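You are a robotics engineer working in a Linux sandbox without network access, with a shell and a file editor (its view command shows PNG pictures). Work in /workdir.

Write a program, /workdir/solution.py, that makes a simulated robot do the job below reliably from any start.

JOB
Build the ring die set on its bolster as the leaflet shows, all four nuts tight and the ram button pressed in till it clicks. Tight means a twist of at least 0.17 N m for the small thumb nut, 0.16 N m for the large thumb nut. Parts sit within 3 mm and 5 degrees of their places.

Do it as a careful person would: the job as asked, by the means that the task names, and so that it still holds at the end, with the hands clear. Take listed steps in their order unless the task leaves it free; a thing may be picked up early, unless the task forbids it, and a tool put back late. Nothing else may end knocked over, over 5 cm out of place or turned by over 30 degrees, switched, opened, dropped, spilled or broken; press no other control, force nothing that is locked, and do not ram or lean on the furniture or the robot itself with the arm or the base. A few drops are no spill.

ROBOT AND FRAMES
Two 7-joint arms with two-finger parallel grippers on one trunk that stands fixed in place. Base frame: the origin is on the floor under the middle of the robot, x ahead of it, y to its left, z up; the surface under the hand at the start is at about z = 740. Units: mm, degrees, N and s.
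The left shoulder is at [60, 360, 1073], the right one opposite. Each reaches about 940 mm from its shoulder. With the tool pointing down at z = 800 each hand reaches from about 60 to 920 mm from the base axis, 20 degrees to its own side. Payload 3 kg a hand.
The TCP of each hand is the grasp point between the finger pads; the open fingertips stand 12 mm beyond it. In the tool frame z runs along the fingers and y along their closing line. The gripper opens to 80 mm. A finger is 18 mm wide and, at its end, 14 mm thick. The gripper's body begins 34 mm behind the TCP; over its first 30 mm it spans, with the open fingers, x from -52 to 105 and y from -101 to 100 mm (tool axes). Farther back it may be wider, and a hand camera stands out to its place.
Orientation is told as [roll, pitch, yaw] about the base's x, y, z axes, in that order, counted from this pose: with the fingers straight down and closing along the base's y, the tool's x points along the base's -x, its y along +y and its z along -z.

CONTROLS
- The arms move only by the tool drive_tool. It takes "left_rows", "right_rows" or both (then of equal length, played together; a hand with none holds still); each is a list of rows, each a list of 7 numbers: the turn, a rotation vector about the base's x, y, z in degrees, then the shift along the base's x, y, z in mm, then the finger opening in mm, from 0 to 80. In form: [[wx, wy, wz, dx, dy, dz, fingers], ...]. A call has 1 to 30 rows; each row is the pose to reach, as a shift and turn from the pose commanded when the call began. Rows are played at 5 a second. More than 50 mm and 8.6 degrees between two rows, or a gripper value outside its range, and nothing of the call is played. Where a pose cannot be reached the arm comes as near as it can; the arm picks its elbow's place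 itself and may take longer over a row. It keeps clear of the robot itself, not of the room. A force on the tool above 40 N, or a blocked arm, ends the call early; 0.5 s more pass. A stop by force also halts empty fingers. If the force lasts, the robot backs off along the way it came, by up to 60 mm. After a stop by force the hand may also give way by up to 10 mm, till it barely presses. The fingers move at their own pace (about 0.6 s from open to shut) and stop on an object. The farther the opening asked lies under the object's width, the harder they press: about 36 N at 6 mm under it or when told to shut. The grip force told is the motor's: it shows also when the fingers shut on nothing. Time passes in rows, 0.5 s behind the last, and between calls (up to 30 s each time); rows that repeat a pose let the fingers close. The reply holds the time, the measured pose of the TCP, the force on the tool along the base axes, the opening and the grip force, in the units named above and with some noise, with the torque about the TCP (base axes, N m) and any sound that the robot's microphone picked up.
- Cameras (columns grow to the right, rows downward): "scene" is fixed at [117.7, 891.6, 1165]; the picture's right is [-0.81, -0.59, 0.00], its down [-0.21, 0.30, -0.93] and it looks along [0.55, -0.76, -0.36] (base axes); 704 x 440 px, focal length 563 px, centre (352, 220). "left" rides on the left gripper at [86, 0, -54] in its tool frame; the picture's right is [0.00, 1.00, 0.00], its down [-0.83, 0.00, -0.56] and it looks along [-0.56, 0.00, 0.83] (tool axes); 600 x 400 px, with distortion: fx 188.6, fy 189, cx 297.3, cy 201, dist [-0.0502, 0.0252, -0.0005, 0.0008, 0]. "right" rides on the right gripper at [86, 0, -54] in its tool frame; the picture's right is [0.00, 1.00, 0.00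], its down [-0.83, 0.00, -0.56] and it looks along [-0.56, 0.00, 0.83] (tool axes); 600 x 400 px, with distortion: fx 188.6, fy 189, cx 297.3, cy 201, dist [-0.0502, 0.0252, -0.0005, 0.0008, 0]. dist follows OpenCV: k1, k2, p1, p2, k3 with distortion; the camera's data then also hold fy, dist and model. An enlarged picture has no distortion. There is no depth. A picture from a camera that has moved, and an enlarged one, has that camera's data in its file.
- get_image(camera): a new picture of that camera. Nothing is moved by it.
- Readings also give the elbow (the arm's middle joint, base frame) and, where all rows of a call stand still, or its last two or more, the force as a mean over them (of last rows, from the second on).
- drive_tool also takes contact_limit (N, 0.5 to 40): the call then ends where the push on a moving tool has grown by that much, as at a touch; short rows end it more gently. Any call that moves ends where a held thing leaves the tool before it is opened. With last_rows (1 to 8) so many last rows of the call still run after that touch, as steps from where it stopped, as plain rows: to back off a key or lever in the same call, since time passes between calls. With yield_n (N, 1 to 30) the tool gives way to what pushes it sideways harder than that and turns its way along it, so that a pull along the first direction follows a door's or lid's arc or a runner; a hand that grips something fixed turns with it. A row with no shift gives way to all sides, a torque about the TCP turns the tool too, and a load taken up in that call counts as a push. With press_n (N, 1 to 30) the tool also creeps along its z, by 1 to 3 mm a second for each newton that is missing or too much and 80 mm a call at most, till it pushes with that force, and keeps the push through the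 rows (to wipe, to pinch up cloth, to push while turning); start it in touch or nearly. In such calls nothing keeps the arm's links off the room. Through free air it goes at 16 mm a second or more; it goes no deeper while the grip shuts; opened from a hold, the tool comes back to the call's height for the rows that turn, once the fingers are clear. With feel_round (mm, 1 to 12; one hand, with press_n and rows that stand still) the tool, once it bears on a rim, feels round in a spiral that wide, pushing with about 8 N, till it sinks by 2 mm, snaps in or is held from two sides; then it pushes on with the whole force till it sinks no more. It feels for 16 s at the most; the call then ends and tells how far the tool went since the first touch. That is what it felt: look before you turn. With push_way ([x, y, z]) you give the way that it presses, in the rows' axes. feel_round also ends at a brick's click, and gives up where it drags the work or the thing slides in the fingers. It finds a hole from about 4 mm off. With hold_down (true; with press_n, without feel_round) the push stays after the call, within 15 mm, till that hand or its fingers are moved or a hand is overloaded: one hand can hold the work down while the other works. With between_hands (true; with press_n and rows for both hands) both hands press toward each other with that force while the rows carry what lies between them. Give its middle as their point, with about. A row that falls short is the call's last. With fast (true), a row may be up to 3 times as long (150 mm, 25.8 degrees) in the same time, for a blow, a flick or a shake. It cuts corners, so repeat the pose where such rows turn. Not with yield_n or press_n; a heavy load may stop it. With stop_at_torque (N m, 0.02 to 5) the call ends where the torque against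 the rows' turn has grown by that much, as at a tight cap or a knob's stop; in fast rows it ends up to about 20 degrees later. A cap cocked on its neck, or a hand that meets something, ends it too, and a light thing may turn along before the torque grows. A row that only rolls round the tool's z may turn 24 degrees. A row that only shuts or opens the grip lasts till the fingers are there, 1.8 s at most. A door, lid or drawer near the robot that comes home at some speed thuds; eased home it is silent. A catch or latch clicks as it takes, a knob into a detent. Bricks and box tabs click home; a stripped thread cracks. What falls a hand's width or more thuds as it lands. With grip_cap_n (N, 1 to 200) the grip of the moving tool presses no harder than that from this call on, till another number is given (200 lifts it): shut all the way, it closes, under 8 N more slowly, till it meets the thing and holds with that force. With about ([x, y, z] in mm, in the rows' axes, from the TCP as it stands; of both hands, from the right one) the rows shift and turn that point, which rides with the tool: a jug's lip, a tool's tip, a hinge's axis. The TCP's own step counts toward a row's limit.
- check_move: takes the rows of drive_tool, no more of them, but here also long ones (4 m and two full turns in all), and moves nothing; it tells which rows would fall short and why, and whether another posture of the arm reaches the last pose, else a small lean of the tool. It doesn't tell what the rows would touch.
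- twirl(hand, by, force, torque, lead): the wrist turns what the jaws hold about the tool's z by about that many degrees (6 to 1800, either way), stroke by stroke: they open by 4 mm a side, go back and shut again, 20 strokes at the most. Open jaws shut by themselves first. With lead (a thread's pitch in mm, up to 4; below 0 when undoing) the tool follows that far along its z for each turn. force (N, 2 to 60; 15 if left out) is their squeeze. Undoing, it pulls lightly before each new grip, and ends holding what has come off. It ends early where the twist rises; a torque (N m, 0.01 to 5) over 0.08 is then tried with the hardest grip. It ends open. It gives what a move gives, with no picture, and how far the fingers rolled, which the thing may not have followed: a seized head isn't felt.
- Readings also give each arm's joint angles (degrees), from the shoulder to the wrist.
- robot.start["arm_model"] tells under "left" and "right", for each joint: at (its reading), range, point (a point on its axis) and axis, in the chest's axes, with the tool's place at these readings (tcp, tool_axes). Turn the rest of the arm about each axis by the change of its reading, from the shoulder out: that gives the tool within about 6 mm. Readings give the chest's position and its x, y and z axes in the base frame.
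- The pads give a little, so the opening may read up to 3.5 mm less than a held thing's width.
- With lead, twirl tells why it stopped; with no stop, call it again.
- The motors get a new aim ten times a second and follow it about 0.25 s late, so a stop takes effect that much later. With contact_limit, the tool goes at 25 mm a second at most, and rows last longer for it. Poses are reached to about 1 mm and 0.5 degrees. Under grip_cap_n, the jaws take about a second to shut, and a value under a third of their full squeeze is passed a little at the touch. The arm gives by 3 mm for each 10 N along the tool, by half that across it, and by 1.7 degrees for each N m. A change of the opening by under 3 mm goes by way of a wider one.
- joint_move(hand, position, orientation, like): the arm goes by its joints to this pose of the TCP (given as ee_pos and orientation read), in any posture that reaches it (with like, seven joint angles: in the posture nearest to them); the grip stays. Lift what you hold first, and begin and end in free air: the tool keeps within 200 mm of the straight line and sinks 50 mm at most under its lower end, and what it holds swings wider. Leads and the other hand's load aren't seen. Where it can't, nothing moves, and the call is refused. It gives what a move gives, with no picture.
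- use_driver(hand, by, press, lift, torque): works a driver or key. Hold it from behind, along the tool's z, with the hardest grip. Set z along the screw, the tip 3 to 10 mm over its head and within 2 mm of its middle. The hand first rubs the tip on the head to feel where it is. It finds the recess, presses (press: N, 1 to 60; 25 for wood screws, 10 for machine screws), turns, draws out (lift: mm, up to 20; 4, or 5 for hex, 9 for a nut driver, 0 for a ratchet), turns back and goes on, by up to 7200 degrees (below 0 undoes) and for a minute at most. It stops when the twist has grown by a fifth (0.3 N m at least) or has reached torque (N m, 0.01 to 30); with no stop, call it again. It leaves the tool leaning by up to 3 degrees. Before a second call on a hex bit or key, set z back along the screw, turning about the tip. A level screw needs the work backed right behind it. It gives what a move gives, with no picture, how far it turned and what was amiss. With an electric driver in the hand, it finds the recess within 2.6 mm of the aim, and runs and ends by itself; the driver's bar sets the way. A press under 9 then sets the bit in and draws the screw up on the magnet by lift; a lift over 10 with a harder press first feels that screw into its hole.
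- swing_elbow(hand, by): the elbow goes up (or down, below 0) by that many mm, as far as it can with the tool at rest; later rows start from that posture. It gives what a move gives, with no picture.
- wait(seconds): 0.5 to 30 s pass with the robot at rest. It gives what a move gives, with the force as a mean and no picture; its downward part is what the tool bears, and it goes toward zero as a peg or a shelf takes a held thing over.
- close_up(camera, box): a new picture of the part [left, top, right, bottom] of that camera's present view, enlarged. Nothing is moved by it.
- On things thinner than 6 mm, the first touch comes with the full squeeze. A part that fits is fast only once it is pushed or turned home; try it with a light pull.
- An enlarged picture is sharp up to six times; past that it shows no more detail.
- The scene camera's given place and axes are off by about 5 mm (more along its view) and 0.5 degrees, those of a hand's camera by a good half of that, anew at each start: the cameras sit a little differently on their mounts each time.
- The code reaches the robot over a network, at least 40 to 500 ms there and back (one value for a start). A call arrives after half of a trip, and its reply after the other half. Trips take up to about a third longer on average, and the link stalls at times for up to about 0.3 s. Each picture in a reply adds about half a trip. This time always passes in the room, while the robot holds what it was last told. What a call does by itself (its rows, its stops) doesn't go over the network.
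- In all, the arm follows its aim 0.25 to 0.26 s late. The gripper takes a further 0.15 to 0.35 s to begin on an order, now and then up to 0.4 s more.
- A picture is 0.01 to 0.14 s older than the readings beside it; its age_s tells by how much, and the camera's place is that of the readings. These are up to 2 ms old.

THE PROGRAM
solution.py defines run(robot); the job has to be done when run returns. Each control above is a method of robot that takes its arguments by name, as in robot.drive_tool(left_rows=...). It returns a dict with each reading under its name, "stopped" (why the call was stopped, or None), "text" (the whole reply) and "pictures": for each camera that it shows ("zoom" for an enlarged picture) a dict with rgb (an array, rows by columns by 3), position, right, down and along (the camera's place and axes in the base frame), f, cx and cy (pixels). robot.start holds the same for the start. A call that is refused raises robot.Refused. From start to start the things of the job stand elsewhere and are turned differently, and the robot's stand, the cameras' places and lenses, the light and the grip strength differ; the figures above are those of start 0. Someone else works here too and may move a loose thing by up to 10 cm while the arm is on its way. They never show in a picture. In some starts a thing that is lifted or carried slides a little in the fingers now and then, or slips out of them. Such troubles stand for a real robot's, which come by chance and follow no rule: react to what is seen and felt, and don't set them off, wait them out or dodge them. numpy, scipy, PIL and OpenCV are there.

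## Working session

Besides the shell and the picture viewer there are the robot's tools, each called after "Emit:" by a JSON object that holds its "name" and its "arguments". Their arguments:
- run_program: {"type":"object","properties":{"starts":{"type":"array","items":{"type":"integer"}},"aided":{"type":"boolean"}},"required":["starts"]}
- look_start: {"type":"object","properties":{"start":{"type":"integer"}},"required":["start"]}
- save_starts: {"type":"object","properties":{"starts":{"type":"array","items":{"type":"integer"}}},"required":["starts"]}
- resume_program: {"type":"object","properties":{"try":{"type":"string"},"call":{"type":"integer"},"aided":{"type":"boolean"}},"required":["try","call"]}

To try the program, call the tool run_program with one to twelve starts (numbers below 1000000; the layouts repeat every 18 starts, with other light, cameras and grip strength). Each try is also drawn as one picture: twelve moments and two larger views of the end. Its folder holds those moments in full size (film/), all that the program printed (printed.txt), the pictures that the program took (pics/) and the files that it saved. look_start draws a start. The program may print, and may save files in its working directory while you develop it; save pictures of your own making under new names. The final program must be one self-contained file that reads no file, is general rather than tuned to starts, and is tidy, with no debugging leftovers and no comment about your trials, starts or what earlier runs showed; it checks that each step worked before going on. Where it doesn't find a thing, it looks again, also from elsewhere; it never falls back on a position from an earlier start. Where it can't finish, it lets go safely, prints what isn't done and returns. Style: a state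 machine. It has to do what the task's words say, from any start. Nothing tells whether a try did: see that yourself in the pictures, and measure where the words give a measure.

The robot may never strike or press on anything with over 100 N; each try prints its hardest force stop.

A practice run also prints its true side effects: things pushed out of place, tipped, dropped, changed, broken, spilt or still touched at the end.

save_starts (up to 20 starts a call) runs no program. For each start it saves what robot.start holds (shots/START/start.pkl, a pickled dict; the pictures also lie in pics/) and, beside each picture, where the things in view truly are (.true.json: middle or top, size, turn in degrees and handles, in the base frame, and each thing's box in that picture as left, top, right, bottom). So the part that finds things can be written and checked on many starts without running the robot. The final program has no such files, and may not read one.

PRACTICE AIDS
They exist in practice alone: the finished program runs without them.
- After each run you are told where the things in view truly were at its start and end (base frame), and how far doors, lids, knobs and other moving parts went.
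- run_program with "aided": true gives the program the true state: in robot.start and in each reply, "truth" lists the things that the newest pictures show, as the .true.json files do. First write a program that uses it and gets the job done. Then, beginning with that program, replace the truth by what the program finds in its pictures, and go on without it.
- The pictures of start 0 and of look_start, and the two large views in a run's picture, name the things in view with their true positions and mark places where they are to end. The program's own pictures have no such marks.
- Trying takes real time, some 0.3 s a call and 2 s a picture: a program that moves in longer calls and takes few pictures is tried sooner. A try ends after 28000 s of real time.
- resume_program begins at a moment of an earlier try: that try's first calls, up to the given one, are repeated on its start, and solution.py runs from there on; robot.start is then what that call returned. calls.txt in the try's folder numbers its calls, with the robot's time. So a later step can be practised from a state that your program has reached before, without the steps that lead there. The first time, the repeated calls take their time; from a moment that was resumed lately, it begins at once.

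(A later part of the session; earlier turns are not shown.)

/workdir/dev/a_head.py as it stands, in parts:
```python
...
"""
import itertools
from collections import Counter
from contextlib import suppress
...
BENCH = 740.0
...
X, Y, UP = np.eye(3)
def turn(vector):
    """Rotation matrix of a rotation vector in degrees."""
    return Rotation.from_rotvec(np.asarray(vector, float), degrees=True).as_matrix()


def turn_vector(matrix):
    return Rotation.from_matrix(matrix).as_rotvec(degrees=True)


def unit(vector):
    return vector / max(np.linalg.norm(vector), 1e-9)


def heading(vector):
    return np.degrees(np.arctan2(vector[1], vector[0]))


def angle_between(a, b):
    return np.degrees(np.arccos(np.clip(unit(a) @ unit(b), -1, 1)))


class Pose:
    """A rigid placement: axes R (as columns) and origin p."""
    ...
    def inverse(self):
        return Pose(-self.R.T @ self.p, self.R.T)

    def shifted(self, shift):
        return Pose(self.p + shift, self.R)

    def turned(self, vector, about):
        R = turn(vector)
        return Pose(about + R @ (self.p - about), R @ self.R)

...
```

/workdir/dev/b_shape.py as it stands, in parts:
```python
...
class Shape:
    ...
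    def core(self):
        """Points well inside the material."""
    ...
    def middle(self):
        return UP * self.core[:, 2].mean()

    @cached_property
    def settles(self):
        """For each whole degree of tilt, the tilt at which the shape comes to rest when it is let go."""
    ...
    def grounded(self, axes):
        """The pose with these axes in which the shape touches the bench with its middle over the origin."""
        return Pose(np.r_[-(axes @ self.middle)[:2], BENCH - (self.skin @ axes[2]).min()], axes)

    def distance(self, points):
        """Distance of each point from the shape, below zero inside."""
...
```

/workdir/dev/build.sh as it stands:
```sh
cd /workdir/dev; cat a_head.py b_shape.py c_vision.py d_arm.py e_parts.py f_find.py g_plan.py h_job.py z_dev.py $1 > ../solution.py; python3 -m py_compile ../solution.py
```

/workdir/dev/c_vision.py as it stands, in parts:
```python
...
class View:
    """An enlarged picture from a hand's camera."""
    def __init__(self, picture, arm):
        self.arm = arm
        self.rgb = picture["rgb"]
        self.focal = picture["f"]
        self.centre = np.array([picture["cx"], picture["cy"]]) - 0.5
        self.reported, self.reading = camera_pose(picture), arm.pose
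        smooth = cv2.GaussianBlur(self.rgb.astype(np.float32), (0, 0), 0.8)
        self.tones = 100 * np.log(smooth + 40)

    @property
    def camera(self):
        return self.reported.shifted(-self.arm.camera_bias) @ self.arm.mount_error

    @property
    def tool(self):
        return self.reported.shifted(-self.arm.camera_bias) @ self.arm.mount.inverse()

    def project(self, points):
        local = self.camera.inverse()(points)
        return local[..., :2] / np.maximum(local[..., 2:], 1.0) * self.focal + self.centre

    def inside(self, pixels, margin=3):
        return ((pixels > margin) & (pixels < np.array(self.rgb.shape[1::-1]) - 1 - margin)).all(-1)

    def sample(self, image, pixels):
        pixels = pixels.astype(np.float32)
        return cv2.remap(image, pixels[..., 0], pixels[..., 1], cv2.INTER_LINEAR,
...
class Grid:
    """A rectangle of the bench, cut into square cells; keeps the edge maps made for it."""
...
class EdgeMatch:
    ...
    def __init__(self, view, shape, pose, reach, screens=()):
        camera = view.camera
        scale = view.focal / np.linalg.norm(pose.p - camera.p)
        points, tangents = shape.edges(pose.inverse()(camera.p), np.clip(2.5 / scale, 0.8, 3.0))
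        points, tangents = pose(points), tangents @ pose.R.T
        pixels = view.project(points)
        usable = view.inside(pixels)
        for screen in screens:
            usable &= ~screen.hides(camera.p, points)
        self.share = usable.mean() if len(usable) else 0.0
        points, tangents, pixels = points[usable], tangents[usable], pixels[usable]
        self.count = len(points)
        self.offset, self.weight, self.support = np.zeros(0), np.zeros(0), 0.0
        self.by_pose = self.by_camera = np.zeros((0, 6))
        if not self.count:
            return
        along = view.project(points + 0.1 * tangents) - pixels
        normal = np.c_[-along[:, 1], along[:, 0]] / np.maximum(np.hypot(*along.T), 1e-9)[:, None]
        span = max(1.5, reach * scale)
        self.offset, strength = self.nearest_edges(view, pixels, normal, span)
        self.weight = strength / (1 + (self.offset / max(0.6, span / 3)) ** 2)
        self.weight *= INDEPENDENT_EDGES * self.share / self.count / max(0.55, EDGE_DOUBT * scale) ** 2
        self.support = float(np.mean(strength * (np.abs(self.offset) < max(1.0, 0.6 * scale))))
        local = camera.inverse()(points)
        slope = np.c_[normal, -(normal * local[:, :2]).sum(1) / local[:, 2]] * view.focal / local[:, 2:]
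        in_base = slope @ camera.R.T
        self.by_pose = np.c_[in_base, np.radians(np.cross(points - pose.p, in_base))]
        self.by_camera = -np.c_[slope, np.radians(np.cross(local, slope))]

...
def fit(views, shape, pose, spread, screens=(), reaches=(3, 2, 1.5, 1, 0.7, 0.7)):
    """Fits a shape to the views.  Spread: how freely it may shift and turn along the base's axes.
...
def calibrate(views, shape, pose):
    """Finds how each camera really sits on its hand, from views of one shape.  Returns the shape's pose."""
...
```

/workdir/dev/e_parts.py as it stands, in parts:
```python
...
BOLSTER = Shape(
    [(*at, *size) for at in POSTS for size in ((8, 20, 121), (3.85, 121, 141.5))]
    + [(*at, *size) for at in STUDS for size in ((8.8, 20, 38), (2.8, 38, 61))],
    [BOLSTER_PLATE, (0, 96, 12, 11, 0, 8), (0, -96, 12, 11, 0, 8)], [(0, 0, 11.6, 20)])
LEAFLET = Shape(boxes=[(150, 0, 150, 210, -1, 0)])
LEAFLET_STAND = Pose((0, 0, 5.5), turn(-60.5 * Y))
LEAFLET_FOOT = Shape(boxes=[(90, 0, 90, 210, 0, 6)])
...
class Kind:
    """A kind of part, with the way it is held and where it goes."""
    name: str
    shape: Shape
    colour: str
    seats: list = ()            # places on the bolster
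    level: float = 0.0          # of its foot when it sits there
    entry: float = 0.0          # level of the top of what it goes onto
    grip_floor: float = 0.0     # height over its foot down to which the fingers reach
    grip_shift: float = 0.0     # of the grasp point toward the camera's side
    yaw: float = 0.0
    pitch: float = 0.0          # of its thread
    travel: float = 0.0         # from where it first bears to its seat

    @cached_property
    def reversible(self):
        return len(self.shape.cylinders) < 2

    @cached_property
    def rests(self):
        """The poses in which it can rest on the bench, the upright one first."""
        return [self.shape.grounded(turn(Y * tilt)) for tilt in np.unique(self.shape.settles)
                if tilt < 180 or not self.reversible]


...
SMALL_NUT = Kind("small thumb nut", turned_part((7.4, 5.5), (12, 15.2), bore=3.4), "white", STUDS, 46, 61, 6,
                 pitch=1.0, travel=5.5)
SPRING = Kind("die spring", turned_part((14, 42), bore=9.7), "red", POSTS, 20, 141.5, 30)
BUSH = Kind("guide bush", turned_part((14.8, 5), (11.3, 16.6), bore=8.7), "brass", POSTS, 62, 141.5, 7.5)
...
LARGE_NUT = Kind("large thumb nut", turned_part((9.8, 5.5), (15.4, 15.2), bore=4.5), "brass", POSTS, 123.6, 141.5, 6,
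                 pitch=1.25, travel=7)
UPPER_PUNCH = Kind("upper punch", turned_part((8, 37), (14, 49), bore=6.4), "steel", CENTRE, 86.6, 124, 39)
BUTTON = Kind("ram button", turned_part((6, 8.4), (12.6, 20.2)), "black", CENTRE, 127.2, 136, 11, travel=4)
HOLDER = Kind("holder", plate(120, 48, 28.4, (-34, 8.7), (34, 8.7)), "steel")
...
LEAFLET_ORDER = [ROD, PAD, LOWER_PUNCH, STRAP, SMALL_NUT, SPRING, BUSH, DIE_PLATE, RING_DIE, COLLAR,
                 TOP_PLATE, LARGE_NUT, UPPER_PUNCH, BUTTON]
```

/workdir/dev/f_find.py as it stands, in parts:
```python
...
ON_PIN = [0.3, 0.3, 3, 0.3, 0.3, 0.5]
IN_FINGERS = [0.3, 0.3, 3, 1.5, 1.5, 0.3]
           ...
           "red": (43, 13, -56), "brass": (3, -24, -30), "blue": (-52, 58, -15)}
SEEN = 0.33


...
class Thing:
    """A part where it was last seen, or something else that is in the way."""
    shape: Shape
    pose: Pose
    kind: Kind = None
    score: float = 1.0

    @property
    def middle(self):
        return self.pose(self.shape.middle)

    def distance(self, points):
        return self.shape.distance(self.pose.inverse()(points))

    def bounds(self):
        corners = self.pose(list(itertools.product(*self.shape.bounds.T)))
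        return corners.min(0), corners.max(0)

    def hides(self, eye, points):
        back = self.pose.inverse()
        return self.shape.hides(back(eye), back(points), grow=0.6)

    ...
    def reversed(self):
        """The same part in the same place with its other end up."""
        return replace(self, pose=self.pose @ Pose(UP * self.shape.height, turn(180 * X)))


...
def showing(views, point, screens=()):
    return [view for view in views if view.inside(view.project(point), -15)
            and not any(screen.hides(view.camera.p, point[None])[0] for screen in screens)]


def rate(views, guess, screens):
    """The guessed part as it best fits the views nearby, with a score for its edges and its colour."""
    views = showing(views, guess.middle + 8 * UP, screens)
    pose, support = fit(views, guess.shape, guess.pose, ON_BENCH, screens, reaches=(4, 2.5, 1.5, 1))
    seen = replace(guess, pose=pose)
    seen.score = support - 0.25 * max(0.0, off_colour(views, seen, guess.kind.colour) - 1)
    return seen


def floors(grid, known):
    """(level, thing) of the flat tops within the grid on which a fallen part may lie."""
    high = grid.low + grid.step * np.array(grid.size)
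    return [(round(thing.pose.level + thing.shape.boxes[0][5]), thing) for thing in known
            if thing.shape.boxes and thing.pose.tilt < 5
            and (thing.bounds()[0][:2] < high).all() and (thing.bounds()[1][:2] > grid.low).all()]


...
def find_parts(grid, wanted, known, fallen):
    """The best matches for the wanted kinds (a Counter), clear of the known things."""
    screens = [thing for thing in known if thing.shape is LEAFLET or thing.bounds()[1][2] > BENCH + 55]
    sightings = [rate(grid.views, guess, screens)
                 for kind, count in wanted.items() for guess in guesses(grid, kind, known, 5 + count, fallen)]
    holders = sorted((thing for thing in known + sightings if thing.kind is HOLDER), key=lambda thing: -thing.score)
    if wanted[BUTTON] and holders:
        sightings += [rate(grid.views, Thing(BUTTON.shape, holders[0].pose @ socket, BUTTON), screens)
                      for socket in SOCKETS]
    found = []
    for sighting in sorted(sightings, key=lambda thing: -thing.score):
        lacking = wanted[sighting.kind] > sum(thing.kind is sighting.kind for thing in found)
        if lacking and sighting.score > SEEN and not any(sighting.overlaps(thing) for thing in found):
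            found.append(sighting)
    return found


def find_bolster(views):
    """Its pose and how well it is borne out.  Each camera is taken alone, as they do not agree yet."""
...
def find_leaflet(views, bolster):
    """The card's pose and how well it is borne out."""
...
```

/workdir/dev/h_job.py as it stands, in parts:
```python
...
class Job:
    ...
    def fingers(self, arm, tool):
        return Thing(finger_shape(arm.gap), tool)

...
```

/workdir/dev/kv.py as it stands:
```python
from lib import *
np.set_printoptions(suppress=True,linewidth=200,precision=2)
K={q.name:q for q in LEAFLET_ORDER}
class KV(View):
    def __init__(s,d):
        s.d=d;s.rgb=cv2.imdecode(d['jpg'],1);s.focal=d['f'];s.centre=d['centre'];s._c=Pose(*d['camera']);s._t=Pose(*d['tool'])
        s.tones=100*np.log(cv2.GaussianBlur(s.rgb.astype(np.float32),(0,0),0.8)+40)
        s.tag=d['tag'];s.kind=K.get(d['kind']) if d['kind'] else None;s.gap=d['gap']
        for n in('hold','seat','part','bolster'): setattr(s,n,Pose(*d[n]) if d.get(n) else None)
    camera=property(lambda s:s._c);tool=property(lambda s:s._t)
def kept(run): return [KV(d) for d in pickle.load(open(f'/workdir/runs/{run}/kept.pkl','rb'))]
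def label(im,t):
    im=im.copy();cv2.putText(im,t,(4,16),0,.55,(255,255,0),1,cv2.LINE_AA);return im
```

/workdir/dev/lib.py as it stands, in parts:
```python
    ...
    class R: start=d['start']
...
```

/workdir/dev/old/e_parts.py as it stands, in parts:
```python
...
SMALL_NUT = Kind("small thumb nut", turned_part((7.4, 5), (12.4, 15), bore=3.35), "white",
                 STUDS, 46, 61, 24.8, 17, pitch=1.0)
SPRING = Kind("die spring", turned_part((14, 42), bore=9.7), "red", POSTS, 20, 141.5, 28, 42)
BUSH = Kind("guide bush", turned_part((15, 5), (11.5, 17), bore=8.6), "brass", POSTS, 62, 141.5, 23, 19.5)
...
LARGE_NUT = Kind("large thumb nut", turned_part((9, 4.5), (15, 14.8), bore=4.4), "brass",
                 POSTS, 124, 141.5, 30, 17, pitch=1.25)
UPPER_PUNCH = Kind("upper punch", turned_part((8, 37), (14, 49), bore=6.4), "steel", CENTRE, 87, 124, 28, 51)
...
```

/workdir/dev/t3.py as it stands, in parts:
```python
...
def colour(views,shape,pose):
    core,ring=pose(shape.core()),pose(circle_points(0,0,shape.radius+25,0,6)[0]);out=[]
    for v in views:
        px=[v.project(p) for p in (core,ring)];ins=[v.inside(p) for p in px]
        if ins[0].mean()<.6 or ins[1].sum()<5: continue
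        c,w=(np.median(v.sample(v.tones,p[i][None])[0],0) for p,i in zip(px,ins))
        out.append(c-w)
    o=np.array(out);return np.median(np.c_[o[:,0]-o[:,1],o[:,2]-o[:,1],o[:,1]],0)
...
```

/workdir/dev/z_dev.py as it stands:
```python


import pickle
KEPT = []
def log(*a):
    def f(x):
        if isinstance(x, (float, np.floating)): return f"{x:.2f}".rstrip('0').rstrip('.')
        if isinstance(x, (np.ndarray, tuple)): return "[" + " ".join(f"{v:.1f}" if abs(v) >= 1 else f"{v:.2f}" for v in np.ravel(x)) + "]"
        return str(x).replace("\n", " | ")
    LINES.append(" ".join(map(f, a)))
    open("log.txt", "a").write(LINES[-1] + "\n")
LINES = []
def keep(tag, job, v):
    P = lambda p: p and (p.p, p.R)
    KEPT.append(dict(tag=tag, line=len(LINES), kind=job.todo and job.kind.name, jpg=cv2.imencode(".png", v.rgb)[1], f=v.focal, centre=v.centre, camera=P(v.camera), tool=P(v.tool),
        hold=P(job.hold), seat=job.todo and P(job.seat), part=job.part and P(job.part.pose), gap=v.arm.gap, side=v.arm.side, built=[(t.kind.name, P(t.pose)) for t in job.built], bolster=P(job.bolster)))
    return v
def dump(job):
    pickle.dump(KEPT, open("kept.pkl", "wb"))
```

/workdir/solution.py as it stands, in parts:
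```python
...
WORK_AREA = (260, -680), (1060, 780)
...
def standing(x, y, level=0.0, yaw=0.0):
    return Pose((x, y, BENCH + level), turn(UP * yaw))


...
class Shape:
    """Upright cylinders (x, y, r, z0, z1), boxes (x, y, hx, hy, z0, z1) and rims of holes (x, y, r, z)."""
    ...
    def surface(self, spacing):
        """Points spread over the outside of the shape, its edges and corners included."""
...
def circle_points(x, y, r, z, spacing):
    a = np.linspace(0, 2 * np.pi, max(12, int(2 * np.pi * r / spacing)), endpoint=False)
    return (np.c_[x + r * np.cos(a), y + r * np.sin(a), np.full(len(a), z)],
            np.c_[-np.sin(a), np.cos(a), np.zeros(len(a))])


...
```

View /workdir/pics/m.png

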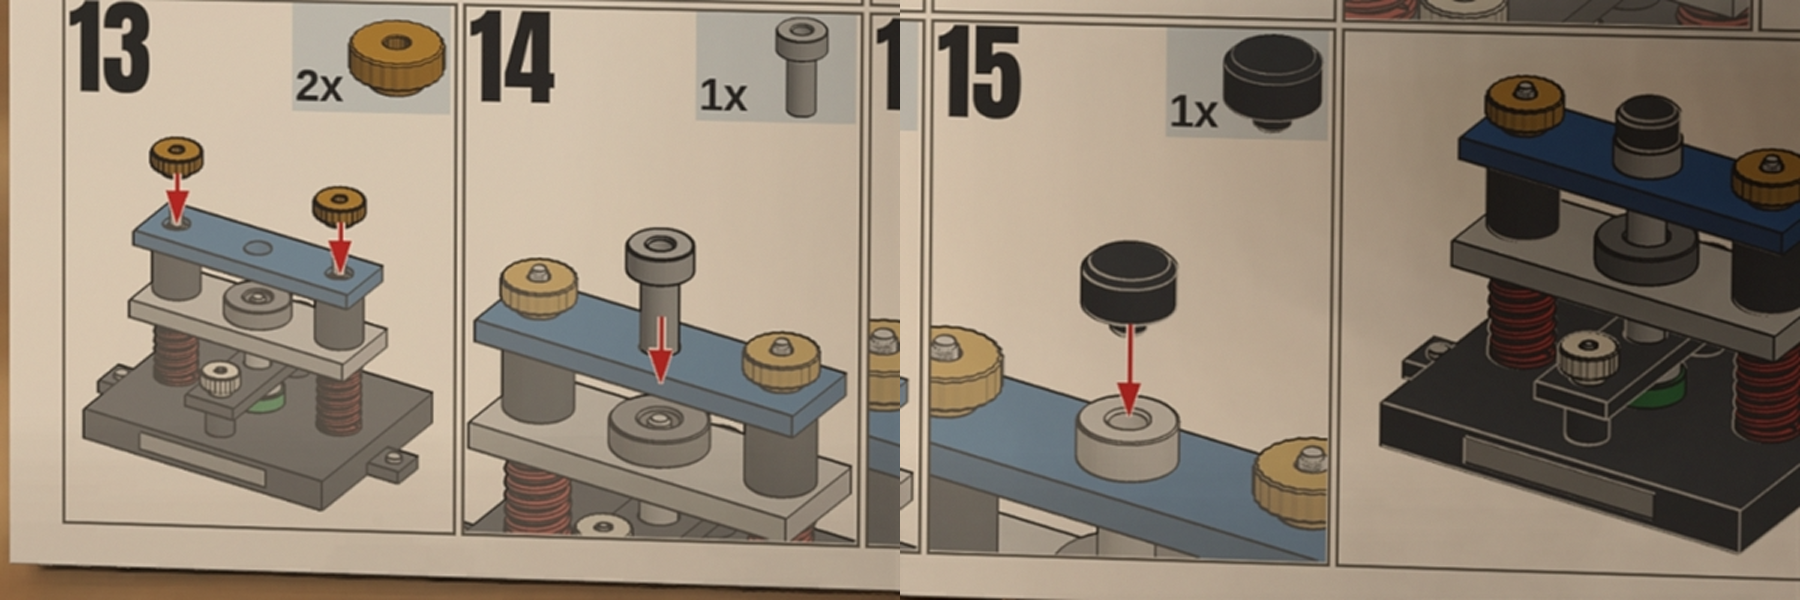

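```bash
cd /workdir; for r in 017; do echo == $r; cat runs/${r}_start1/printed.txt | cut -c1-190 | tail -70; done; sed -n '/^def run/,$p' solution.py | head -70
```

```text
== 017
{'stopped': None, 'every row is in reach': '', 'pictures': {}} every row is in reach
{'stopped': None, 'pictures': {}} left hand would fall short: row 2 (row 2: the arm is stretched; short by 349.0 mm and 0.0 degrees; no clear posture reaches the last pose from here)
{'stopped': None, 'pictures': {}} left hand would fall short: row 2 (row 2: the arm is stretched; short by 0.0 mm and 29.0 degrees; no clear posture reaches the last pose from here)
felt 255.8 [-0.6 -0.2 51.5] -0.3 M 0.02 23.7 38.7 stopped in row 3 (left hand): it sank and bears again, or is
ready 258.6 [ 0.  -0.6 51.8] 14.6 M 0.0 29.8 0.1 
b0 51.1 268.5 [ 0.3 -0.5 50.7] -14.0 M -0.02 24.5 15.2 
b1 50.7 281.4 [ 0.8 -0.8 50.7] -14.2 M -0.03 23.8 14.3 
b2 50.3 294.4 [-0.3 -0.4 50.2] -14.3 M -0.01 24.2 15.1 
b3 49.9 306.3 [-0.6 -0.3 50.1] -13.9 M -0.04 24.2 18.0 
b4 49.6 320.2 [-0.2 -0.3 49.6] -14.0 M -0.01 24.3 14.8 
b5 49.2 332.8 [-0.3 -0.3 49.2] -14.1 M 0.01 23.9 14.9 
b6 48.8 345.7 [-0.6 -0.3 48.7] -14.2 M -0.02 24.1 18.3 
b7 48.4 358.9 [-0.1 -0.4 48.8] -14.3 M -0.03 23.8 14.8 
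b8 48.0 371.7 [ 0.4 -0.6 48.3] -14.5 M 0.0 23.9 14.7 
b9 47.6 384.8 [ 0.5 -0.6 47.8] -14.1 M 0.0 24.3 18.9 
b10 47.2 398.5 [-0.8 -0.1 48.4] -14.2 M 0.0 23.9 11.7 
b11 46.8 411.2 [ 0.2 -0.4 46.9] -14.1 M 0.03 23.8 14.3 
b12 46.4 424.6 [-0.3 -0.4 46.6] -14.5 M -0.01 24.5 18.4 
b13 46.1 437.4 [-0.2 -0.2 46.3] -14.1 M 0.02 23.7 11.4 
b14 46.0 450.3 [ 0.2 -0.3 46.4] -14.1 M 0.0 24.2 15.1 
b15 46.0 463.8 [ 0.4 -0.6 45.5] -14.0 M 0.16 23.9 14.3 
[(12.2, 0.22), (10.4, 0.05), (8.2, 0.1), (6.3, 0.15), (4.4, 0.17), (2.2, 0.36), (0.3, 0.29), (-1.5, 0.46), (-3.8, 0.22), (-5.4, 0.26), (-7.7, 0.24), (-9.9, 0.31), (-11.8, 0.27), (-13.8, 0.2)
[(12.4, 0.31), (10.3, 0.26), (8.3, 0.2), (6.0, 0.15), (3.9, 0.04), (1.6, 0.04), (0.1, 0.03), (-1.8, 0.08), (-3.9, 0.28), (-5.7, 0.27), (-7.5, 0.3), (-9.6, 0.33), (-11.7, 0.34), (-13.9, 0.27)
[(12.0, 0.25), (10.1, 0.3), (8.2, 0.16), (6.1, 0.17), (4.2, 0.19), (1.9, 0.16), (-0.3, 0.18), (-2.4, -0.04), (-3.8, 0.01), (-5.9, 0.15), (-7.6, 0.23), (-9.7, 0.26), (-11.5, 0.47), (-13.8, 0.
[(12.4, 0.24), (10.1, 0.37), (8.4, 0.23), (6.4, 0.15), (3.8, 0.13), (2.2, 0.16), (-0.1, 0.12), (-2.1, 0.09), (-4.4, 0.07), (-6.1, 0.15), (-7.9, 0.1), (-9.6, 0.15), (-11.9, 0.16), (-13.6, 0.5
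def run(robot):
    a=Arm.__new__(Arm);a.robot=robot;a.side='left';a.sign=1;a.shoulder=np.array([60,360,1073.]);a.note(robot.start);a.aim=a.pose;a.doubt=1;a.opening=0
    def show(tag): print(tag,a.reply['time'],(a.pose.p-[661.4,85.1,757]).round(1),round(a.yaw(a.pose),1),'M',a.moment[2],a.gap,a.reply['left_finger_force'],(a.reply['stopped'] or '')[:60])
    at=lambda level,yaw: tool_pose((661.4,85.1,757+level),yaw)
    for rows in ([[0,0,0,0,0,100,0]],[[0,0,0,0,0,100,0],[0,0,0,500,0,100,0]],[[0,0,0,0,0,100,0],[0,70,0,0,0,100,0]]):
        r=robot.check_move(left_rows=rows);print({k:v for k,v in r.items() if not k.startswith(('left','right','chest','text'))},r['text'][:400])
    a.go(at(66,0).shifted([.45,-.25,0]),step=3)
    a.drive(a.route(at(50,0).shifted([.45,-.25,0]),step=3),contact_limit=6)
    a.drive([a.aim]*3,press_n=8,feel_round=2);a.lose_track();show('felt')
    level=51.5;H=14
    a.drive([at(level,0)]*2,30);a.drive([at(level,H/2),at(level,H)]);show('ready')
    for batch in range(17):
        P,O=[],[]
        for s in range(5):
            level=max(46,level-2*H/360)
            P+=[at(level,H),at(level,0),at(level,-H),at(level,-H),at(level,0),at(level,H)];O+=[22,22,22,29,29,29]
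        a.drive(P[:-3],O[:-3]);show(f'b{batch} {level:.1f}');m=a.moment[2]
        if 'crack' in a.reply['text']: print('CRACK')
        a.drive(P[-3:],O[-3:])
        if abs(m)>0.1: break
    for stroke in range(4):
        a.drive([at(46,H),at(46,H)],[30,0])
        out=[]
        for y in np.arange(H-2,-H-1,-2):
            a.drive([at(46,y)]*2);out.append((round(a.yaw(a.pose),1).item(),a.moment[2].item()))
            if 'crack' in a.reply['text']: print('CRACK')
            if abs(a.moment[2])>0.7: break
        print(out)
        if abs(a.moment[2])>0.7: break
        a.drive([a.aim],30);a.drive([at(46,0),at(46,H)])
    a.drive([a.aim],30);a.go(at(110,0))
```

```bash
cd /workdir; grep -ho -i ".\{0,80\}\(thud\|sound\|click\|heard\|microphone\).\{0,100\}" runs/01[3-7]*/*.txt | grep -v "^ *#" | sort | uniq -c | sort -rn | head; grep -h "sank" runs/01[3-7]*/*.txt | cut -c1-420 | head -5; tail -3 runs/013_start3/calls.txt | cut -c1-300; grep -h "left the tool" runs/013*/log.txt | cut -c1-600 | head -5
```

```text
felt 255.0 [-0.6 -0.2 51.5] -0.3 F [-2.2  1.3  5.4] M 0.01 23.7 stopped in row 3 (left hand): it sank and bears again, or is held from two sides; the commanded pose is now th
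stopped in row 3 (left hand): it sank and bears again, or is held from two sides; the commanded pose is now the measured one
felt 255.8 [-0.6 -0.2 51.5] -0.3 M 0.02 23.7 38.7 stopped in row 3 (left hand): it sank and bears again, or is
401 913.5 s drive_tool
402 913.9 s close_up
403 916.1 s drive_tool
travel stopped in row 1 (right hand): the held thing left the tool; the commanded pose is now the measured one [58.8 -226.6 -124.8] time: 507.5 | left_ee_pos: [418.9, 477.6, 1065.4] | left_orientation: [0.0, 0.3, -0.1] | left_ft_force: [-1.1, 0.2, 0.5] | left_moment: [-0.01, -0.04, -0.02] | left_finger_gap: 58.3 | left_finger_force: 0.1 | left_joint angles: [-18.3, -29.6, 0.2, 148.9, 0.0, 61.0, -18.2] | left_elbow: [-22.2, 331.8, 1386.5] | right_
carried stopped in row 1 (right hand): the held thing left the tool; the commanded pose is now the measured one 0 yaw -20.11 support 0.62 moved [0.18 -0.13 -0.64] [0.52 -0.32 -0.00] room [8.7 16.7]
travel stopped in row 10 (right hand): the held thing left the tool; the commanded pose is now the measured one [-38.6 -178.8 14.8] time: 799.5 | left_ee_pos: [420.8, 482.1, 1065.7] | left_orientation: [-0.2, 0.1, 0.1] | left_ft_force: [0.6, 2.2, -1.7] | left_moment: [-0.13, 0.01, 0.01] | left_finger_gap: 59.6 | left_finger_force: 0.0 | left_joint angles: [-30.3, -29.9, 11.0, 148.4, 6.4, 61.2, -23.7] | left_elbow: [-6.6, 302.5, 1388.9] | right_ee
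carried stopped in row 10 (right hand): the held thing left the tool; the commanded pose is now the measured one 0 yaw -20.21 support 0.06 moved [0.03 0.36 0.02] [-0.10 -0.11 0.00] room [8.6 16.9]
travel stopped in row 1 (right hand): the held thing left the tool; the commanded pose is now the measured one [81.3 -357.2 -77.0] time: 184.1 | left_ee_pos: [419.6, 480.4, 1066.3] | left_orientation: [-0.2, -0.1, 0.2] | left_ft_force: [-1.4, 0.4, 0.2] | left_moment: [-0.02, -0.05, 0.01] | left_finger_gap: 79.5 | left_finger_force: 0.1 | left_joint angles: [-9.1, -29.9, -8.9, 148.7, -4.8, 60.9, -14.2] | left_elbow: [-28.1, 356.6, 1389.3] | right
```

```bash
cd /workdir/dev; python3 - <<'E'
s=open('b_shape.py').read()
s=s.replace('''        return UP * self.core[:, 2].mean()
''','''        """The centre of mass."""
        if self.boxes:
            return UP * self.boxes[0][5] / 2
        bore = self.rims[0][2] if self.rims else 0
        _, _, r, z0, z1 = np.transpose(self.cylinders)
        return UP * np.average((z0 + z1) / 2, weights=(r ** 2 - bore ** 2) * (z1 - z0))
''')
open('b_shape.py','w').write(s)
s=open('a_head.py').read()
s=s.replace("import itertools\n","import heapq\nimport itertools\n")
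open('a_head.py','w').write(s)
E
cat > d_arm.py <<'E'


# ---------------------------------------------------------------- the arms

FINGERS_DOWN = np.diag([-1.0, 1.0, -1.0])
WIDE_OPEN = 80.0
SHUT = 0.0


class Trouble(Exception):
    """The job cannot go on."""


class Slipped(Exception):
    """What a hand held has left its fingers."""


def tool_pose(place, yaw=0.0, lean=(0, 0, 0)):
    """Pose of a tool that is turned by yaw and then leant by a rotation vector."""
    return Pose(place, turn(lean) @ turn(UP * yaw) @ FINGERS_DOWN)


def leant_tool(yaw, lean):
    """A tool at the origin that leans about its closing line; forward, which lifts the camera, is positive."""
    return tool_pose((0, 0, 0), yaw, turn(UP * yaw) @ Y * -lean)


def lean_of(tool):
    return unit(np.cross(-UP, tool.axis)) * angle_between(-UP, tool.axis)


def camera_pose(picture):
    axes = np.c_[picture["right"], picture["down"], picture["along"]]
    return Pose(picture["position"], Rotation.from_matrix(axes).as_matrix())


def row_poses(start, goal):
    """The poses that lead from start to goal in steps that each fit into one row."""
    swing, shift = turn_vector(goal.R @ start.R.T), goal.p - start.p
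    rolls = np.linalg.norm(np.cross(swing, start.axis)) < 0.01 and np.linalg.norm(shift) < 0.01
    count = int(max(np.linalg.norm(shift) / 49, np.linalg.norm(swing) / (23 if rolls else 8.4))) + 1
    return [start.turned(swing * n / count, start.p).shifted(shift * n / count) for n in range(1, count + 1)]


class Arm:
    """One arm with its gripper and camera.  Pose is where the tool reads to be, aim where it was sent."""

    def __init__(self, robot, side):
        self.robot, self.side = robot, side
        self.sign = 1 if side == "left" else -1
        self.shoulder = np.add(robot.start["chest position"], robot.start["arm_model"][side]["point"][0])
        self.home = tool_pose((420, 480 * self.sign, BENCH + SURVEY_LEVEL))
        self.sounds = set()
        self.note(robot.start)
        self.aim, self.doubt, self.opening = self.pose, 1.0, WIDE_OPEN
        self.lens = robot.start["pictures"][side]
        self.mount = self.pose.inverse() @ camera_pose(self.lens)
        self.camera_bias, self.mount_error = np.zeros(3), Pose()

    def note(self, reply):
        read = {key[len(self.side) + 1:]: value for key, value in reply.items() if key.startswith(self.side)}
        axes = Rotation.from_euler("xyz", read["orientation"], degrees=True).as_matrix()
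        self.pose = Pose(read["ee_pos"], axes @ FINGERS_DOWN)
        self.force = np.array(read.get("mean force", read["ft_force"]))
        self.twist = read["moment"][2]
        self.gap = read["finger_gap"]
        self.sounds |= {sound for sound in ("click", "crack") if sound in reply.get("text", "")}
        self.reply = reply  #D
        noted(self, reply)  #D

    # ---- reach

    def bearing(self, place):
        return heading(place - self.shoulder)

    def wrist_turn(self, tool):
        """How far the last joint stands from the middle of its range."""
        yaw = heading((turn(-lean_of(tool)) @ tool.R @ FINGERS_DOWN)[:, 0])
        return (yaw - self.bearing(tool.p) + 45 * self.sign + 180) % 360 - 180

    def yaw(self, tool):
        return self.wrist_turn(tool) + self.bearing(tool.p) - 45 * self.sign

    def wrist(self, tool):
        flange = tool.p - 207 * tool.axis
        outward = flange - self.shoulder
        return flange - 88 * unit(outward - (outward @ tool.axis) * tool.axis)

    def stretch(self, tool):
        return np.linalg.norm(self.wrist(tool) - self.shoulder)

    def reaches(self, tool):
        return self.sign * tool.p[1] > -270 and 250 < self.stretch(tool) < 718 and abs(self.wrist_turn(tool)) < 142

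    def confirms(self, tool):
        """Whether the robot agrees that a leaning or far pose can be reached from above."""
        if tool.tilt > 172 and self.stretch(tool) < 700:
            return True
        above = tool.shifted(50 * UP)
        poses = self.line(self.aim, above)[::-4][::-1] + [tool]
        reply = self.robot.check_move(**{self.side + "_rows": [self.row(pose, self.opening) for pose in poses]})
        if "every row" not in reply["text"]: log("unconfirmed", self.side, tool.p, "yaw", self.yaw(tool), "lean", lean_of(tool), len(poses), reply["text"][:250])  #D
        return "every row is in reach" in reply["text"]

    # ---- moving

    def line(self, start, goal, step=45.0):
        """Poses that lead straight from start to goal, easing in and out."""
        first, last = (np.r_[t.p, self.yaw(t), lean_of(t)] for t in (start, goal))
        change = last - first
        rows = max(np.linalg.norm(change[:3]) / step, (abs(change[3]) + np.linalg.norm(change[4:])) / 8, 1)
        paces = np.ones(int(np.ceil(rows)) + (rows > 2))
        paces[[0, -1]] = 0.5
        between = first + np.outer(np.cumsum(paces) / paces.sum(), change)
        return [tool_pose(q[:3], q[3], q[4:]) for q in between]

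    def route(self, *goals, step=45.0):
        return [pose for start, goal in zip((self.aim, *goals), goals) for pose in self.line(start, goal, step)]

    def row(self, pose, opening):
        return [float(v) for v in (*turn_vector(pose.R @ self.aim.R.T), *(pose.p - self.aim.p), opening)]

    def drive(self, poses, openings=None, **options):
        """Plays poses and finger openings as rows.  Returns why it was stopped, or None."""
        openings = np.broadcast_to(self.opening if openings is None else openings, len(poses))
        todo = list(zip(poses, np.minimum(openings, WIDE_OPEN)))
        while todo:
            rows, last = [], self.aim
            while todo and len(rows) < 30 and np.linalg.norm(rows[-1][:3] if rows else 0) < 150:
                pose, self.opening = todo[0]
                steps = row_poses(last, pose)
                if len(steps) == 1:
                    del todo[0]
                last = steps[0]
                rows.append(self.row(last, self.opening))
            reply = self.robot.drive_tool(**{self.side + "_rows": rows}, **options)
            self.note(reply)
            if reply["stopped"]:
                self.lose_track()
                if "left the tool" in reply["stopped"]:
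                    raise Slipped
                return reply["stopped"]
            self.aim = last
            self.keep_track()
        return None

    def lose_track(self):
        self.aim, self.doubt = self.pose, 2.0

    def keep_track(self):
        """The readings scatter about the commanded pose; in free air they refine what is known of it."""
        miss = self.pose.p - self.aim.p
        if np.linalg.norm(self.force[:2]) > 4 or not -9 < self.force[2] < 4:
            return
        if np.linalg.norm(miss) > 5:
            self.lose_track()
            return
        share = self.doubt / (self.doubt + 1)
        self.aim = self.aim.turned(share * turn_vector(self.pose.R @ self.aim.R.T), self.aim.p).shifted(share * miss)
        self.doubt = self.doubt * (1 - share) + 0.005

    def go(self, *goals, opening=None, step=45.0, **options):
        return self.drive(self.route(*goals, step=step) + [goals[-1]], opening, **options)

    def rise(self, height, step=20.0):
        return self.go(self.aim.shifted(height * UP), step=step)

    def set_fingers(self, opening):
        self.drive([self.aim] * 3, opening)

    def press(self, force, rows=3, **options):
        """Pushes along the fingers, where the tool stands."""
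        self.drive([self.aim] * rows, press_n=force, **options)
        self.lose_track()

    # ---- looking

    def picture(self, box):
        reply = self.robot.close_up(camera=self.side, box=[int(round(v)) for v in box])
        return View(reply["pictures"]["zoom"], self)

    def look(self, points):
        """An enlarged picture that takes in the points."""
        local = (self.pose @ self.mount).inverse()(points)
        ray = local[:, :2] / np.maximum(local[:, 2:], 20)
        ray *= 1 + self.lens["dist"][0] * np.minimum((ray ** 2).sum(1, keepdims=True), 1) / 2
        pixels = ray * self.lens["f"] + (self.lens["cx"], self.lens["cy"])
        whole = np.array(self.lens["rgb"].shape[1::-1])
        half = whole * np.clip(np.max((np.ptp(pixels, axis=0) + 12) / whole), 1 / 6, 1) / 2
        middle = np.clip((pixels.min(0) + pixels.max(0)) / 2, half, whole - half)
        return self.picture([*(middle - half), *(middle + half)])

    def facing(self, target, distance, yaw, lean):
        """Tool pose whose camera sees the target from that distance."""
        tool = leant_tool(yaw, lean)
        return tool.shifted(target - (tool @ self.mount)(distance * unit(np.array([0, -0.15, 1]))))
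E
cat > /tmp/a.py <<'E'
import sys
exec(''.join(open(f'/workdir/dev/{n}.py').read() for n in ('a_head','b_shape','c_vision','e_parts')))
for k in LEAFLET_ORDER:
    s=k.shape.settles;b=[(int(t),int(np.nonzero(s==t)[0].min()),int(np.nonzero(s==t)[0].max())) for t in np.unique(s)]
    print(k.name,k.shape.middle[2].round(1),b,len(k.shape.core),len(k.shape.skin))
E
./r /tmp/a.py
```

```text
core rod 29.5 [(0, 0, 20), (95, 21, 174), (180, 175, 180)] 486 399
pressure pad 5.0 [(0, 0, 73), (90, 74, 106), (180, 107, 180)] 402 176
lower punch 15.2 [(0, 0, 44), (99, 45, 167), (180, 168, 180)] 232 271
clamp strap 4.0 [(0, 0, 89), (180, 90, 180)] 344 650
small thumb nut 9.2 [(0, 0, 38), (50, 39, 73), (90, 74, 116), (180, 117, 180)] 164 180
die spring 21.0 [(0, 0, 33), (90, 34, 146), (180, 147, 180)] 512 284
guide bush 6.3 [(0, 0, 66), (107, 67, 132), (180, 133, 180)] 75 171
die plate 6.0 [(0, 0, 89), (180, 90, 180)] 656 1128
ring die 13.6 [(0, 0, 51), (71, 52, 85), (90, 86, 115), (180, 116, 180)] 1232 432
stop collar 17.5 [(0, 0, 40), (90, 41, 139), (180, 140, 180)] 780 264
top plate 5.0 [(0, 0, 89), (180, 90, 180)] 528 1036
large thumb nut 9.1 [(0, 0, 76), (90, 77, 111), (180, 112, 180)] 290 225
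upper punch 35.3 [(0, 0, 12), (81, 13, 134), (180, 135, 180)] 304 272
ram button 12.9 [(0, 0, 24), (52, 25, 70), (90, 71, 120), (180, 121, 180)] 318 272
```

```bash
cd /workdir/dev; wc -l a_head.py b_shape.py d_arm.py g_plan.py h_job.py; grep -n "heapq" a_head.py; grep -n -A8 "def middle" b_shape.py; tail -5 d_arm.py
```

```text
   83 a_head.py
  148 b_shape.py
  196 d_arm.py
  113 g_plan.py
  406 h_job.py
  946 total
6:import heapq
97:    def middle(self):
98-        """The centre of mass."""
99-        if self.boxes:
100-            return UP * self.boxes[0][5] / 2
101-        bore = self.rims[0][2] if self.rims else 0
102-        _, _, r, z0, z1 = np.transpose(self.cylinders)
103-        return UP * np.average((z0 + z1) / 2, weights=(r ** 2 - bore ** 2) * (z1 - z0))
104-
105-    @cached_property

    def facing(self, target, distance, yaw, lean):
        """Tool pose whose camera sees the target from that distance."""
        tool = leant_tool(yaw, lean)
        return tool.shifted(target - (tool @ self.mount)(distance * unit(np.array([0, -0.15, 1]))))
```

```bash
cd /workdir/dev; cat > g_plan.py <<'E'


# ---------------------------------------------------------------- room for the hand

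PALM = 34.0
FINGERTIP = 12.0
HALF_FINGER = 9.0
HAND = Shape([(0, 0, 32, -103, -62), (0, 0, 46, -125, -100), (0, 0, 90, -280, -125)],
             [(0, 0, 19, 101, -46, -PALM), (0, 0, 23, 101, -100, -46), (0, 0, 26, 45, -100, -55),
              (-41, 0, 11, 18, -79, -43), (42, 0, 13, 6, -100, -77), (67, 0, 13, 6, -90, -64),
              (93, 0, 17, 14, -81, -47)])
# The middle of the palm is left out: it comes close to the pin that a part is threaded on.
HAND_POINTS = np.array([p for p in HAND.surface(5) if np.linalg.norm(p - (0, 0, -PALM)) > 21])
HAND_DEPTH = {lean: -leant_tool(0, lean)(HAND_POINTS)[:, 2].min() for lean in range(-60, 66)}
FINGER_POINTS = Shape(boxes=[(0, 7, 9.5, 7, -PALM, FINGERTIP)]).surface(3.5)
FINGER_POINTS[:, 1] *= np.interp(FINGER_POINTS[:, 2], (-22, FINGERTIP), (26.4 / 14, 1))
WRIST_POINTS = Shape([(0, 0, 60, -60, 60)]).surface(15)
AMPLE = 25.0
HOVER = 60.0


@dataclass(eq=False)
class Reach:
    """A pose that an arm might take.  Hold is the pose of the part in the tool's frame."""
    cost: float
    arm: Arm
    tool: Pose
    opening: float
    hold: Pose = None


def finger_shape(opening):
    return Shape(boxes=[(0, side * (opening / 2 + thick / 2), 10.5, thick / 2, z0, z1) for side in (1, -1)
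                        for thick, z0, z1 in ((19, -2, FINGERTIP + 0.5), (26, -PALM, -2))])


def clearance(points, things):
    """Least distance from the points to the things; anything over AMPLE counts as AMPLE."""
    least, low, high = AMPLE, points.min(0) - AMPLE, points.max(0) + AMPLE
    for thing in things:
        first, last = thing.bounds()
        if (first < high).all() and (last > low).all():
            near = points[((points > first - AMPLE) & (points < last + AMPLE)).all(1)]
            least = thing.distance(near).min(initial=least)
    return least


def room(arm, tool, opening, things):
    """Clearance of the fingers and of the rest of the hand."""
    finger = FINGER_POINTS + Y * opening / 2
    wrist = arm.wrist(tool)
    forearm = [WRIST_POINTS + wrist + reach * unit(arm.shoulder - wrist) for reach in (0, 120, 240)]
    body = np.vstack([tool(HAND_POINTS), *forearm])
    return (clearance(tool(np.vstack([finger, finger * (1, -1, 1)])), things),
            min(clearance(body, things), body[:, 2].min() - BENCH))


def ranked(reaches, things):
    """Yields those that are clear of the things, the best by cost and clearance together first."""
    queue = sorted((reach.cost, n, False, reach) for n, reach in enumerate(reaches))
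    while queue:
        cost, n, measured, reach = heapq.heappop(queue)
        if measured:
            yield replace(reach, cost=cost)
            continue
        fingers, body = room(reach.arm, reach.tool, reach.opening, things)
        if fingers > 1 and body > 2:
            cramp = 0.1 * max(0, 12 - fingers) ** 2 + 0.1 * max(0, 18 - body) ** 2
            heapq.heappush(queue, (cost + cramp, n, True, reach))


def best(reaches, things, tries=25):
    """The best of the reaches that is clear of the things and that the robot can take, or None."""
    return next((reach for reach in itertools.islice(ranked(reaches, things), tries)
                 if reach.arm.confirms(reach.tool)), None)


def within_reach(arm, tools, opening, hold=None, cost=0.0, rise=HOVER):
    """Reaches for those of the tool poses that the arm can come down to, dearer where they strain it."""
    for tool in tools:
        if arm.reaches(tool) and arm.reaches(tool.shifted(rise * UP)):
            strain = (0.01 * abs(arm.yaw(tool) - arm.yaw(arm.aim)) + 0.1 * max(0, abs(arm.wrist_turn(tool)) - 120)
                      + 0.5 * max(0, arm.stretch(tool) - 700))
            yield Reach(cost + strain, arm, tool, opening, hold)


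def spun(tool, about, step):
    """The tool pose turned all the way round the upright through a point."""
    return [tool.turned(UP * yaw, about) for yaw in np.arange(0, 360, step)]


def plan_route(arm, goal, opening, things, load, lowest):
    """Via points of a clear way to the goal, or None.  Load: points of what is held, in the tool's frame."""
    hanging = np.vstack([FINGER_POINTS, HAND_POINTS, load])

    def clear_by(tool):
        own = min(room(arm, tool, opening, things))
        return min(own, clearance(tool(load), things)) if len(load) else own

    def via(tool, level, pull=0):
        short = BENCH + level - tool(hanging)[:, 2].min()
        return tool.shifted(UP * max(0.0, short) - pull * unit((tool.p - arm.shoulder) * (1, 1, 0)))

    def apart(tool, other):
        return np.linalg.norm((tool.p - other.p)[:2]) + np.linalg.norm(turn_vector(tool.R @ other.R.T))

    start = arm.aim
    ends = [(tool, clear_by(tool) - 1.5) for tool in (start, goal)]
    ways = sorted(itertools.product(range(lowest, 400, 40), (0, 80, 160)), key=sum)
    for margin, (level, pull) in itertools.product((18, 8, 2), [(0, 0)] * int(apart(start, goal) < 20) + ways):
        pulled = [via(tool, level, pull) for tool in (start, goal) if pull and arm.stretch(tool) > 560]
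        goals = [start]
        for tool in (via(start, level), *pulled, via(goal, level), goal):
            if np.linalg.norm(tool.p - goals[-1].p) > 1 or tool is goal:
                goals.append(tool)
        poses = arm.route(*goals[1:], step=15)
        if all(250 < arm.stretch(tool) < max(720, arm.stretch(start) + 1) for tool in poses) and all(
                clear_by(tool) >= min([margin] + [have + max(0, apart(tool, end) - 5) / 3 for end, have in ends])
                for tool in poses):
            return goals[1:]
    return None


# ---------------------------------------------------------------- ways to hold a part

def overhang(tool, direction):
    """How far the fingertips stand out from the grasp point in a direction."""
    return FINGERTIP * (tool.axis @ direction) + HALF_FINGER * abs(tool.R[:, 0] @ direction)


def grasp_pose(part, yaw, lean=0.0, shift=0.0):
    """Tool pose on a part that rests any way up.  The fingers' closing line is level."""
    shape, pose, tool = part.shape, part.pose, leant_tool(yaw, lean)
    if abs(tool.R[:, 1] @ pose.axis) > 0.5:
        height = shape.height / 2
    elif pose.tilt > 120:
        height = np.mean(max(shape.cylinders, key=lambda cylinder: cylinder[2])[3:])
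    else:
        height = part.kind.grip_floor + overhang(tool, -pose.axis)
    place = pose(height * UP) - turn(UP * yaw) @ X * shift
    place[2] = max(place[2], pose(shape.skin)[:, 2].min() + 1.5 + overhang(tool, -UP))
    return tool.shifted(place)


def held_width(shape, hold):
    """The width that the fingers close on."""
    points = hold(shape.skin)
    between = (np.abs(points[:, 0]) < HALF_FINGER) & (points[:, 2] < FINGERTIP)
    return 2 * np.abs(points[between, 1]).max(initial=0)


def grasps(arms, part, tool):
    """The reaches for a grasp and for its likes round the part.  Arms: what each arm costs."""
    hold = tool.inverse() @ part.pose
    width = held_width(part.shape, hold)
    if part.pose.tilt > 1:
        width = max(width, 2 * part.shape.radius)
    step = 360 if 1 < part.pose.tilt < 179 else 180 if part.shape.boxes else 7.5
    if width + 10 < WIDE_OPEN:
        tools = spun(tool, part.pose.p, step)
        for arm, cost in arms.items():
            yield from within_reach(arm, tools, width + 10, hold, cost)


def upright_grasp(part):
    """The grasp with which a standing part goes into its seat."""
    return grasp_pose(part, heading(part.pose.R[:, 0]), shift=part.kind.grip_shift)


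def moving_grasps(arms, part):
    """All the reaches with which a part can be moved elsewhere, the cheaper the nearer it gets to standing."""
    kind, lying = part.kind, 1 < part.pose.tilt < 179
    ends = [part, part.reversed()] if lying and kind.reversible else [part]
    quarters = (0, 90, 180, 270) if abs(part.pose.tilt - 90) < 10 else (0, 180) if lying else (0,)
    shifts = (0, 36, -36) if part.shape.boxes else (0,)
    for end, quarter, lean, shift in itertools.product(ends, quarters, range(-50, 51, 5), shifts):
        tool = grasp_pose(end, heading(end.pose.axis if lying else end.pose.R[:, 0]) + quarter, lean, shift)
        hold = tool.inverse() @ end.pose
        if tool.level > HAND_DEPTH[lean] + 2 and HAND.distance(hold(part.shape.skin)).min() > 2:
            cost = righting(kind, hold)[0] + 0.1 * abs(lean) + 0.1 * abs(shift)
            yield from grasps({arm: cost for arm in arms}, end, tool)


def righting(kind, hold):
    """(cost, tool, tilt at rest) of the best way to put a held part down at the origin so that it stands."""
    ways = []
    for lean, depth in HAND_DEPTH.items():
        pose = kind.shape.grounded(leant_tool(0, lean).R @ hold.R)
        tool, tilt = pose @ hold.inverse(), round(pose.tilt)
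        drop = max(0.0, overhang(tool, -UP) + 1 - tool.level, depth + 5 - tool.level)
        rest = kind.shape.settles[max(0, tilt - 4):tilt + 5].max()
        cost = rest / 2 + 0.3 * abs(tilt - rest) + 2 * drop + 0.05 * abs(lean)
        ways.append((cost, tool.shifted(drop * UP), rest))
    return min(ways, key=lambda way: way[0])
E
cat > h_job.py <<'E'


# ---------------------------------------------------------------- the job

class State(Enum):
    SURVEY = auto()     # find the bolster, the leaflet and the parts
    CHOOSE = auto()     # take up the leaflet's next step
    SEARCH = auto()     # look for parts that are not where they were
    LOCATE = auto()     # go above the part and look at it
    GRASP = auto()      # grip and lift it
    SET_DOWN = auto()   # stand it on a free spot, to grip it anew
    CARRY = auto()      # bring it above its seat and see how it sits in the fingers
    INSERT = auto()     # lower it into its seat
    TIGHTEN = auto()    # run a nut down and measure its twist
    RELEASE = auto()    # let go and rise
    CHECK = auto()      # look whether it is in its seat
    RETAKE = auto()     # grip it again where it hangs on its pin
    PRESS = auto()      # press the button in
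    GIVE_UP = auto()    # let go safely
    FINISH = auto()     # take the hands away
    DONE = auto()


SURVEY_BOX = (150, 30, 450, 230)
NEAR, WIDE = 65.0, 200.0    # radii of the searches round a place
MOST_TRIES = 30             # of searching, approaching, carrying and checking, for one part
MOST_SURVEYS = 3            # of the whole bench, for one part
DETOUR = 15.0               # cost of putting a part down on the way
TIGHT = 0.25                # N m, well over what either nut needs


class Job:
    def __init__(self, robot):
        self.robot = robot
        self.left, self.right = self.arms = Arm(robot, "left"), Arm(robot, "right")
        self.bolster = self.free_area = None
        self.fixtures, self.loose, self.built = [], [], []
        self.todo = [(kind, at) for kind in LEAFLET_ORDER for at in kind.seats]
        self.arm = self.right
        self.part = self.pick = self.hold = self.hold_seen = None
        self.direct = self.fastened = False
        self.searches, self.missed = [], []
        self.tries = self.surveys = 0

    def run(self):
        state = State.SURVEY
        while state is not State.DONE:
            try:
                self.count_try(state)
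                state = getattr(self, state.name.lower() + "_state")()
            except Slipped:
                state = self.after_slip()
            except (Trouble, self.robot.Refused) as trouble:
                print("Cannot go on:", trouble)
                log("TROUBLE", state, trouble)  #D
                state = State.GIVE_UP

    def count_try(self, state):
        if state in (State.SEARCH, State.LOCATE, State.CARRY, State.CHECK):
            self.tries += 1
            if self.tries > MOST_TRIES:
                raise Trouble(f"too many tries at the {self.kind.name}")

    def after_slip(self):
        print(f"The {self.kind.name} slipped out of the fingers.")
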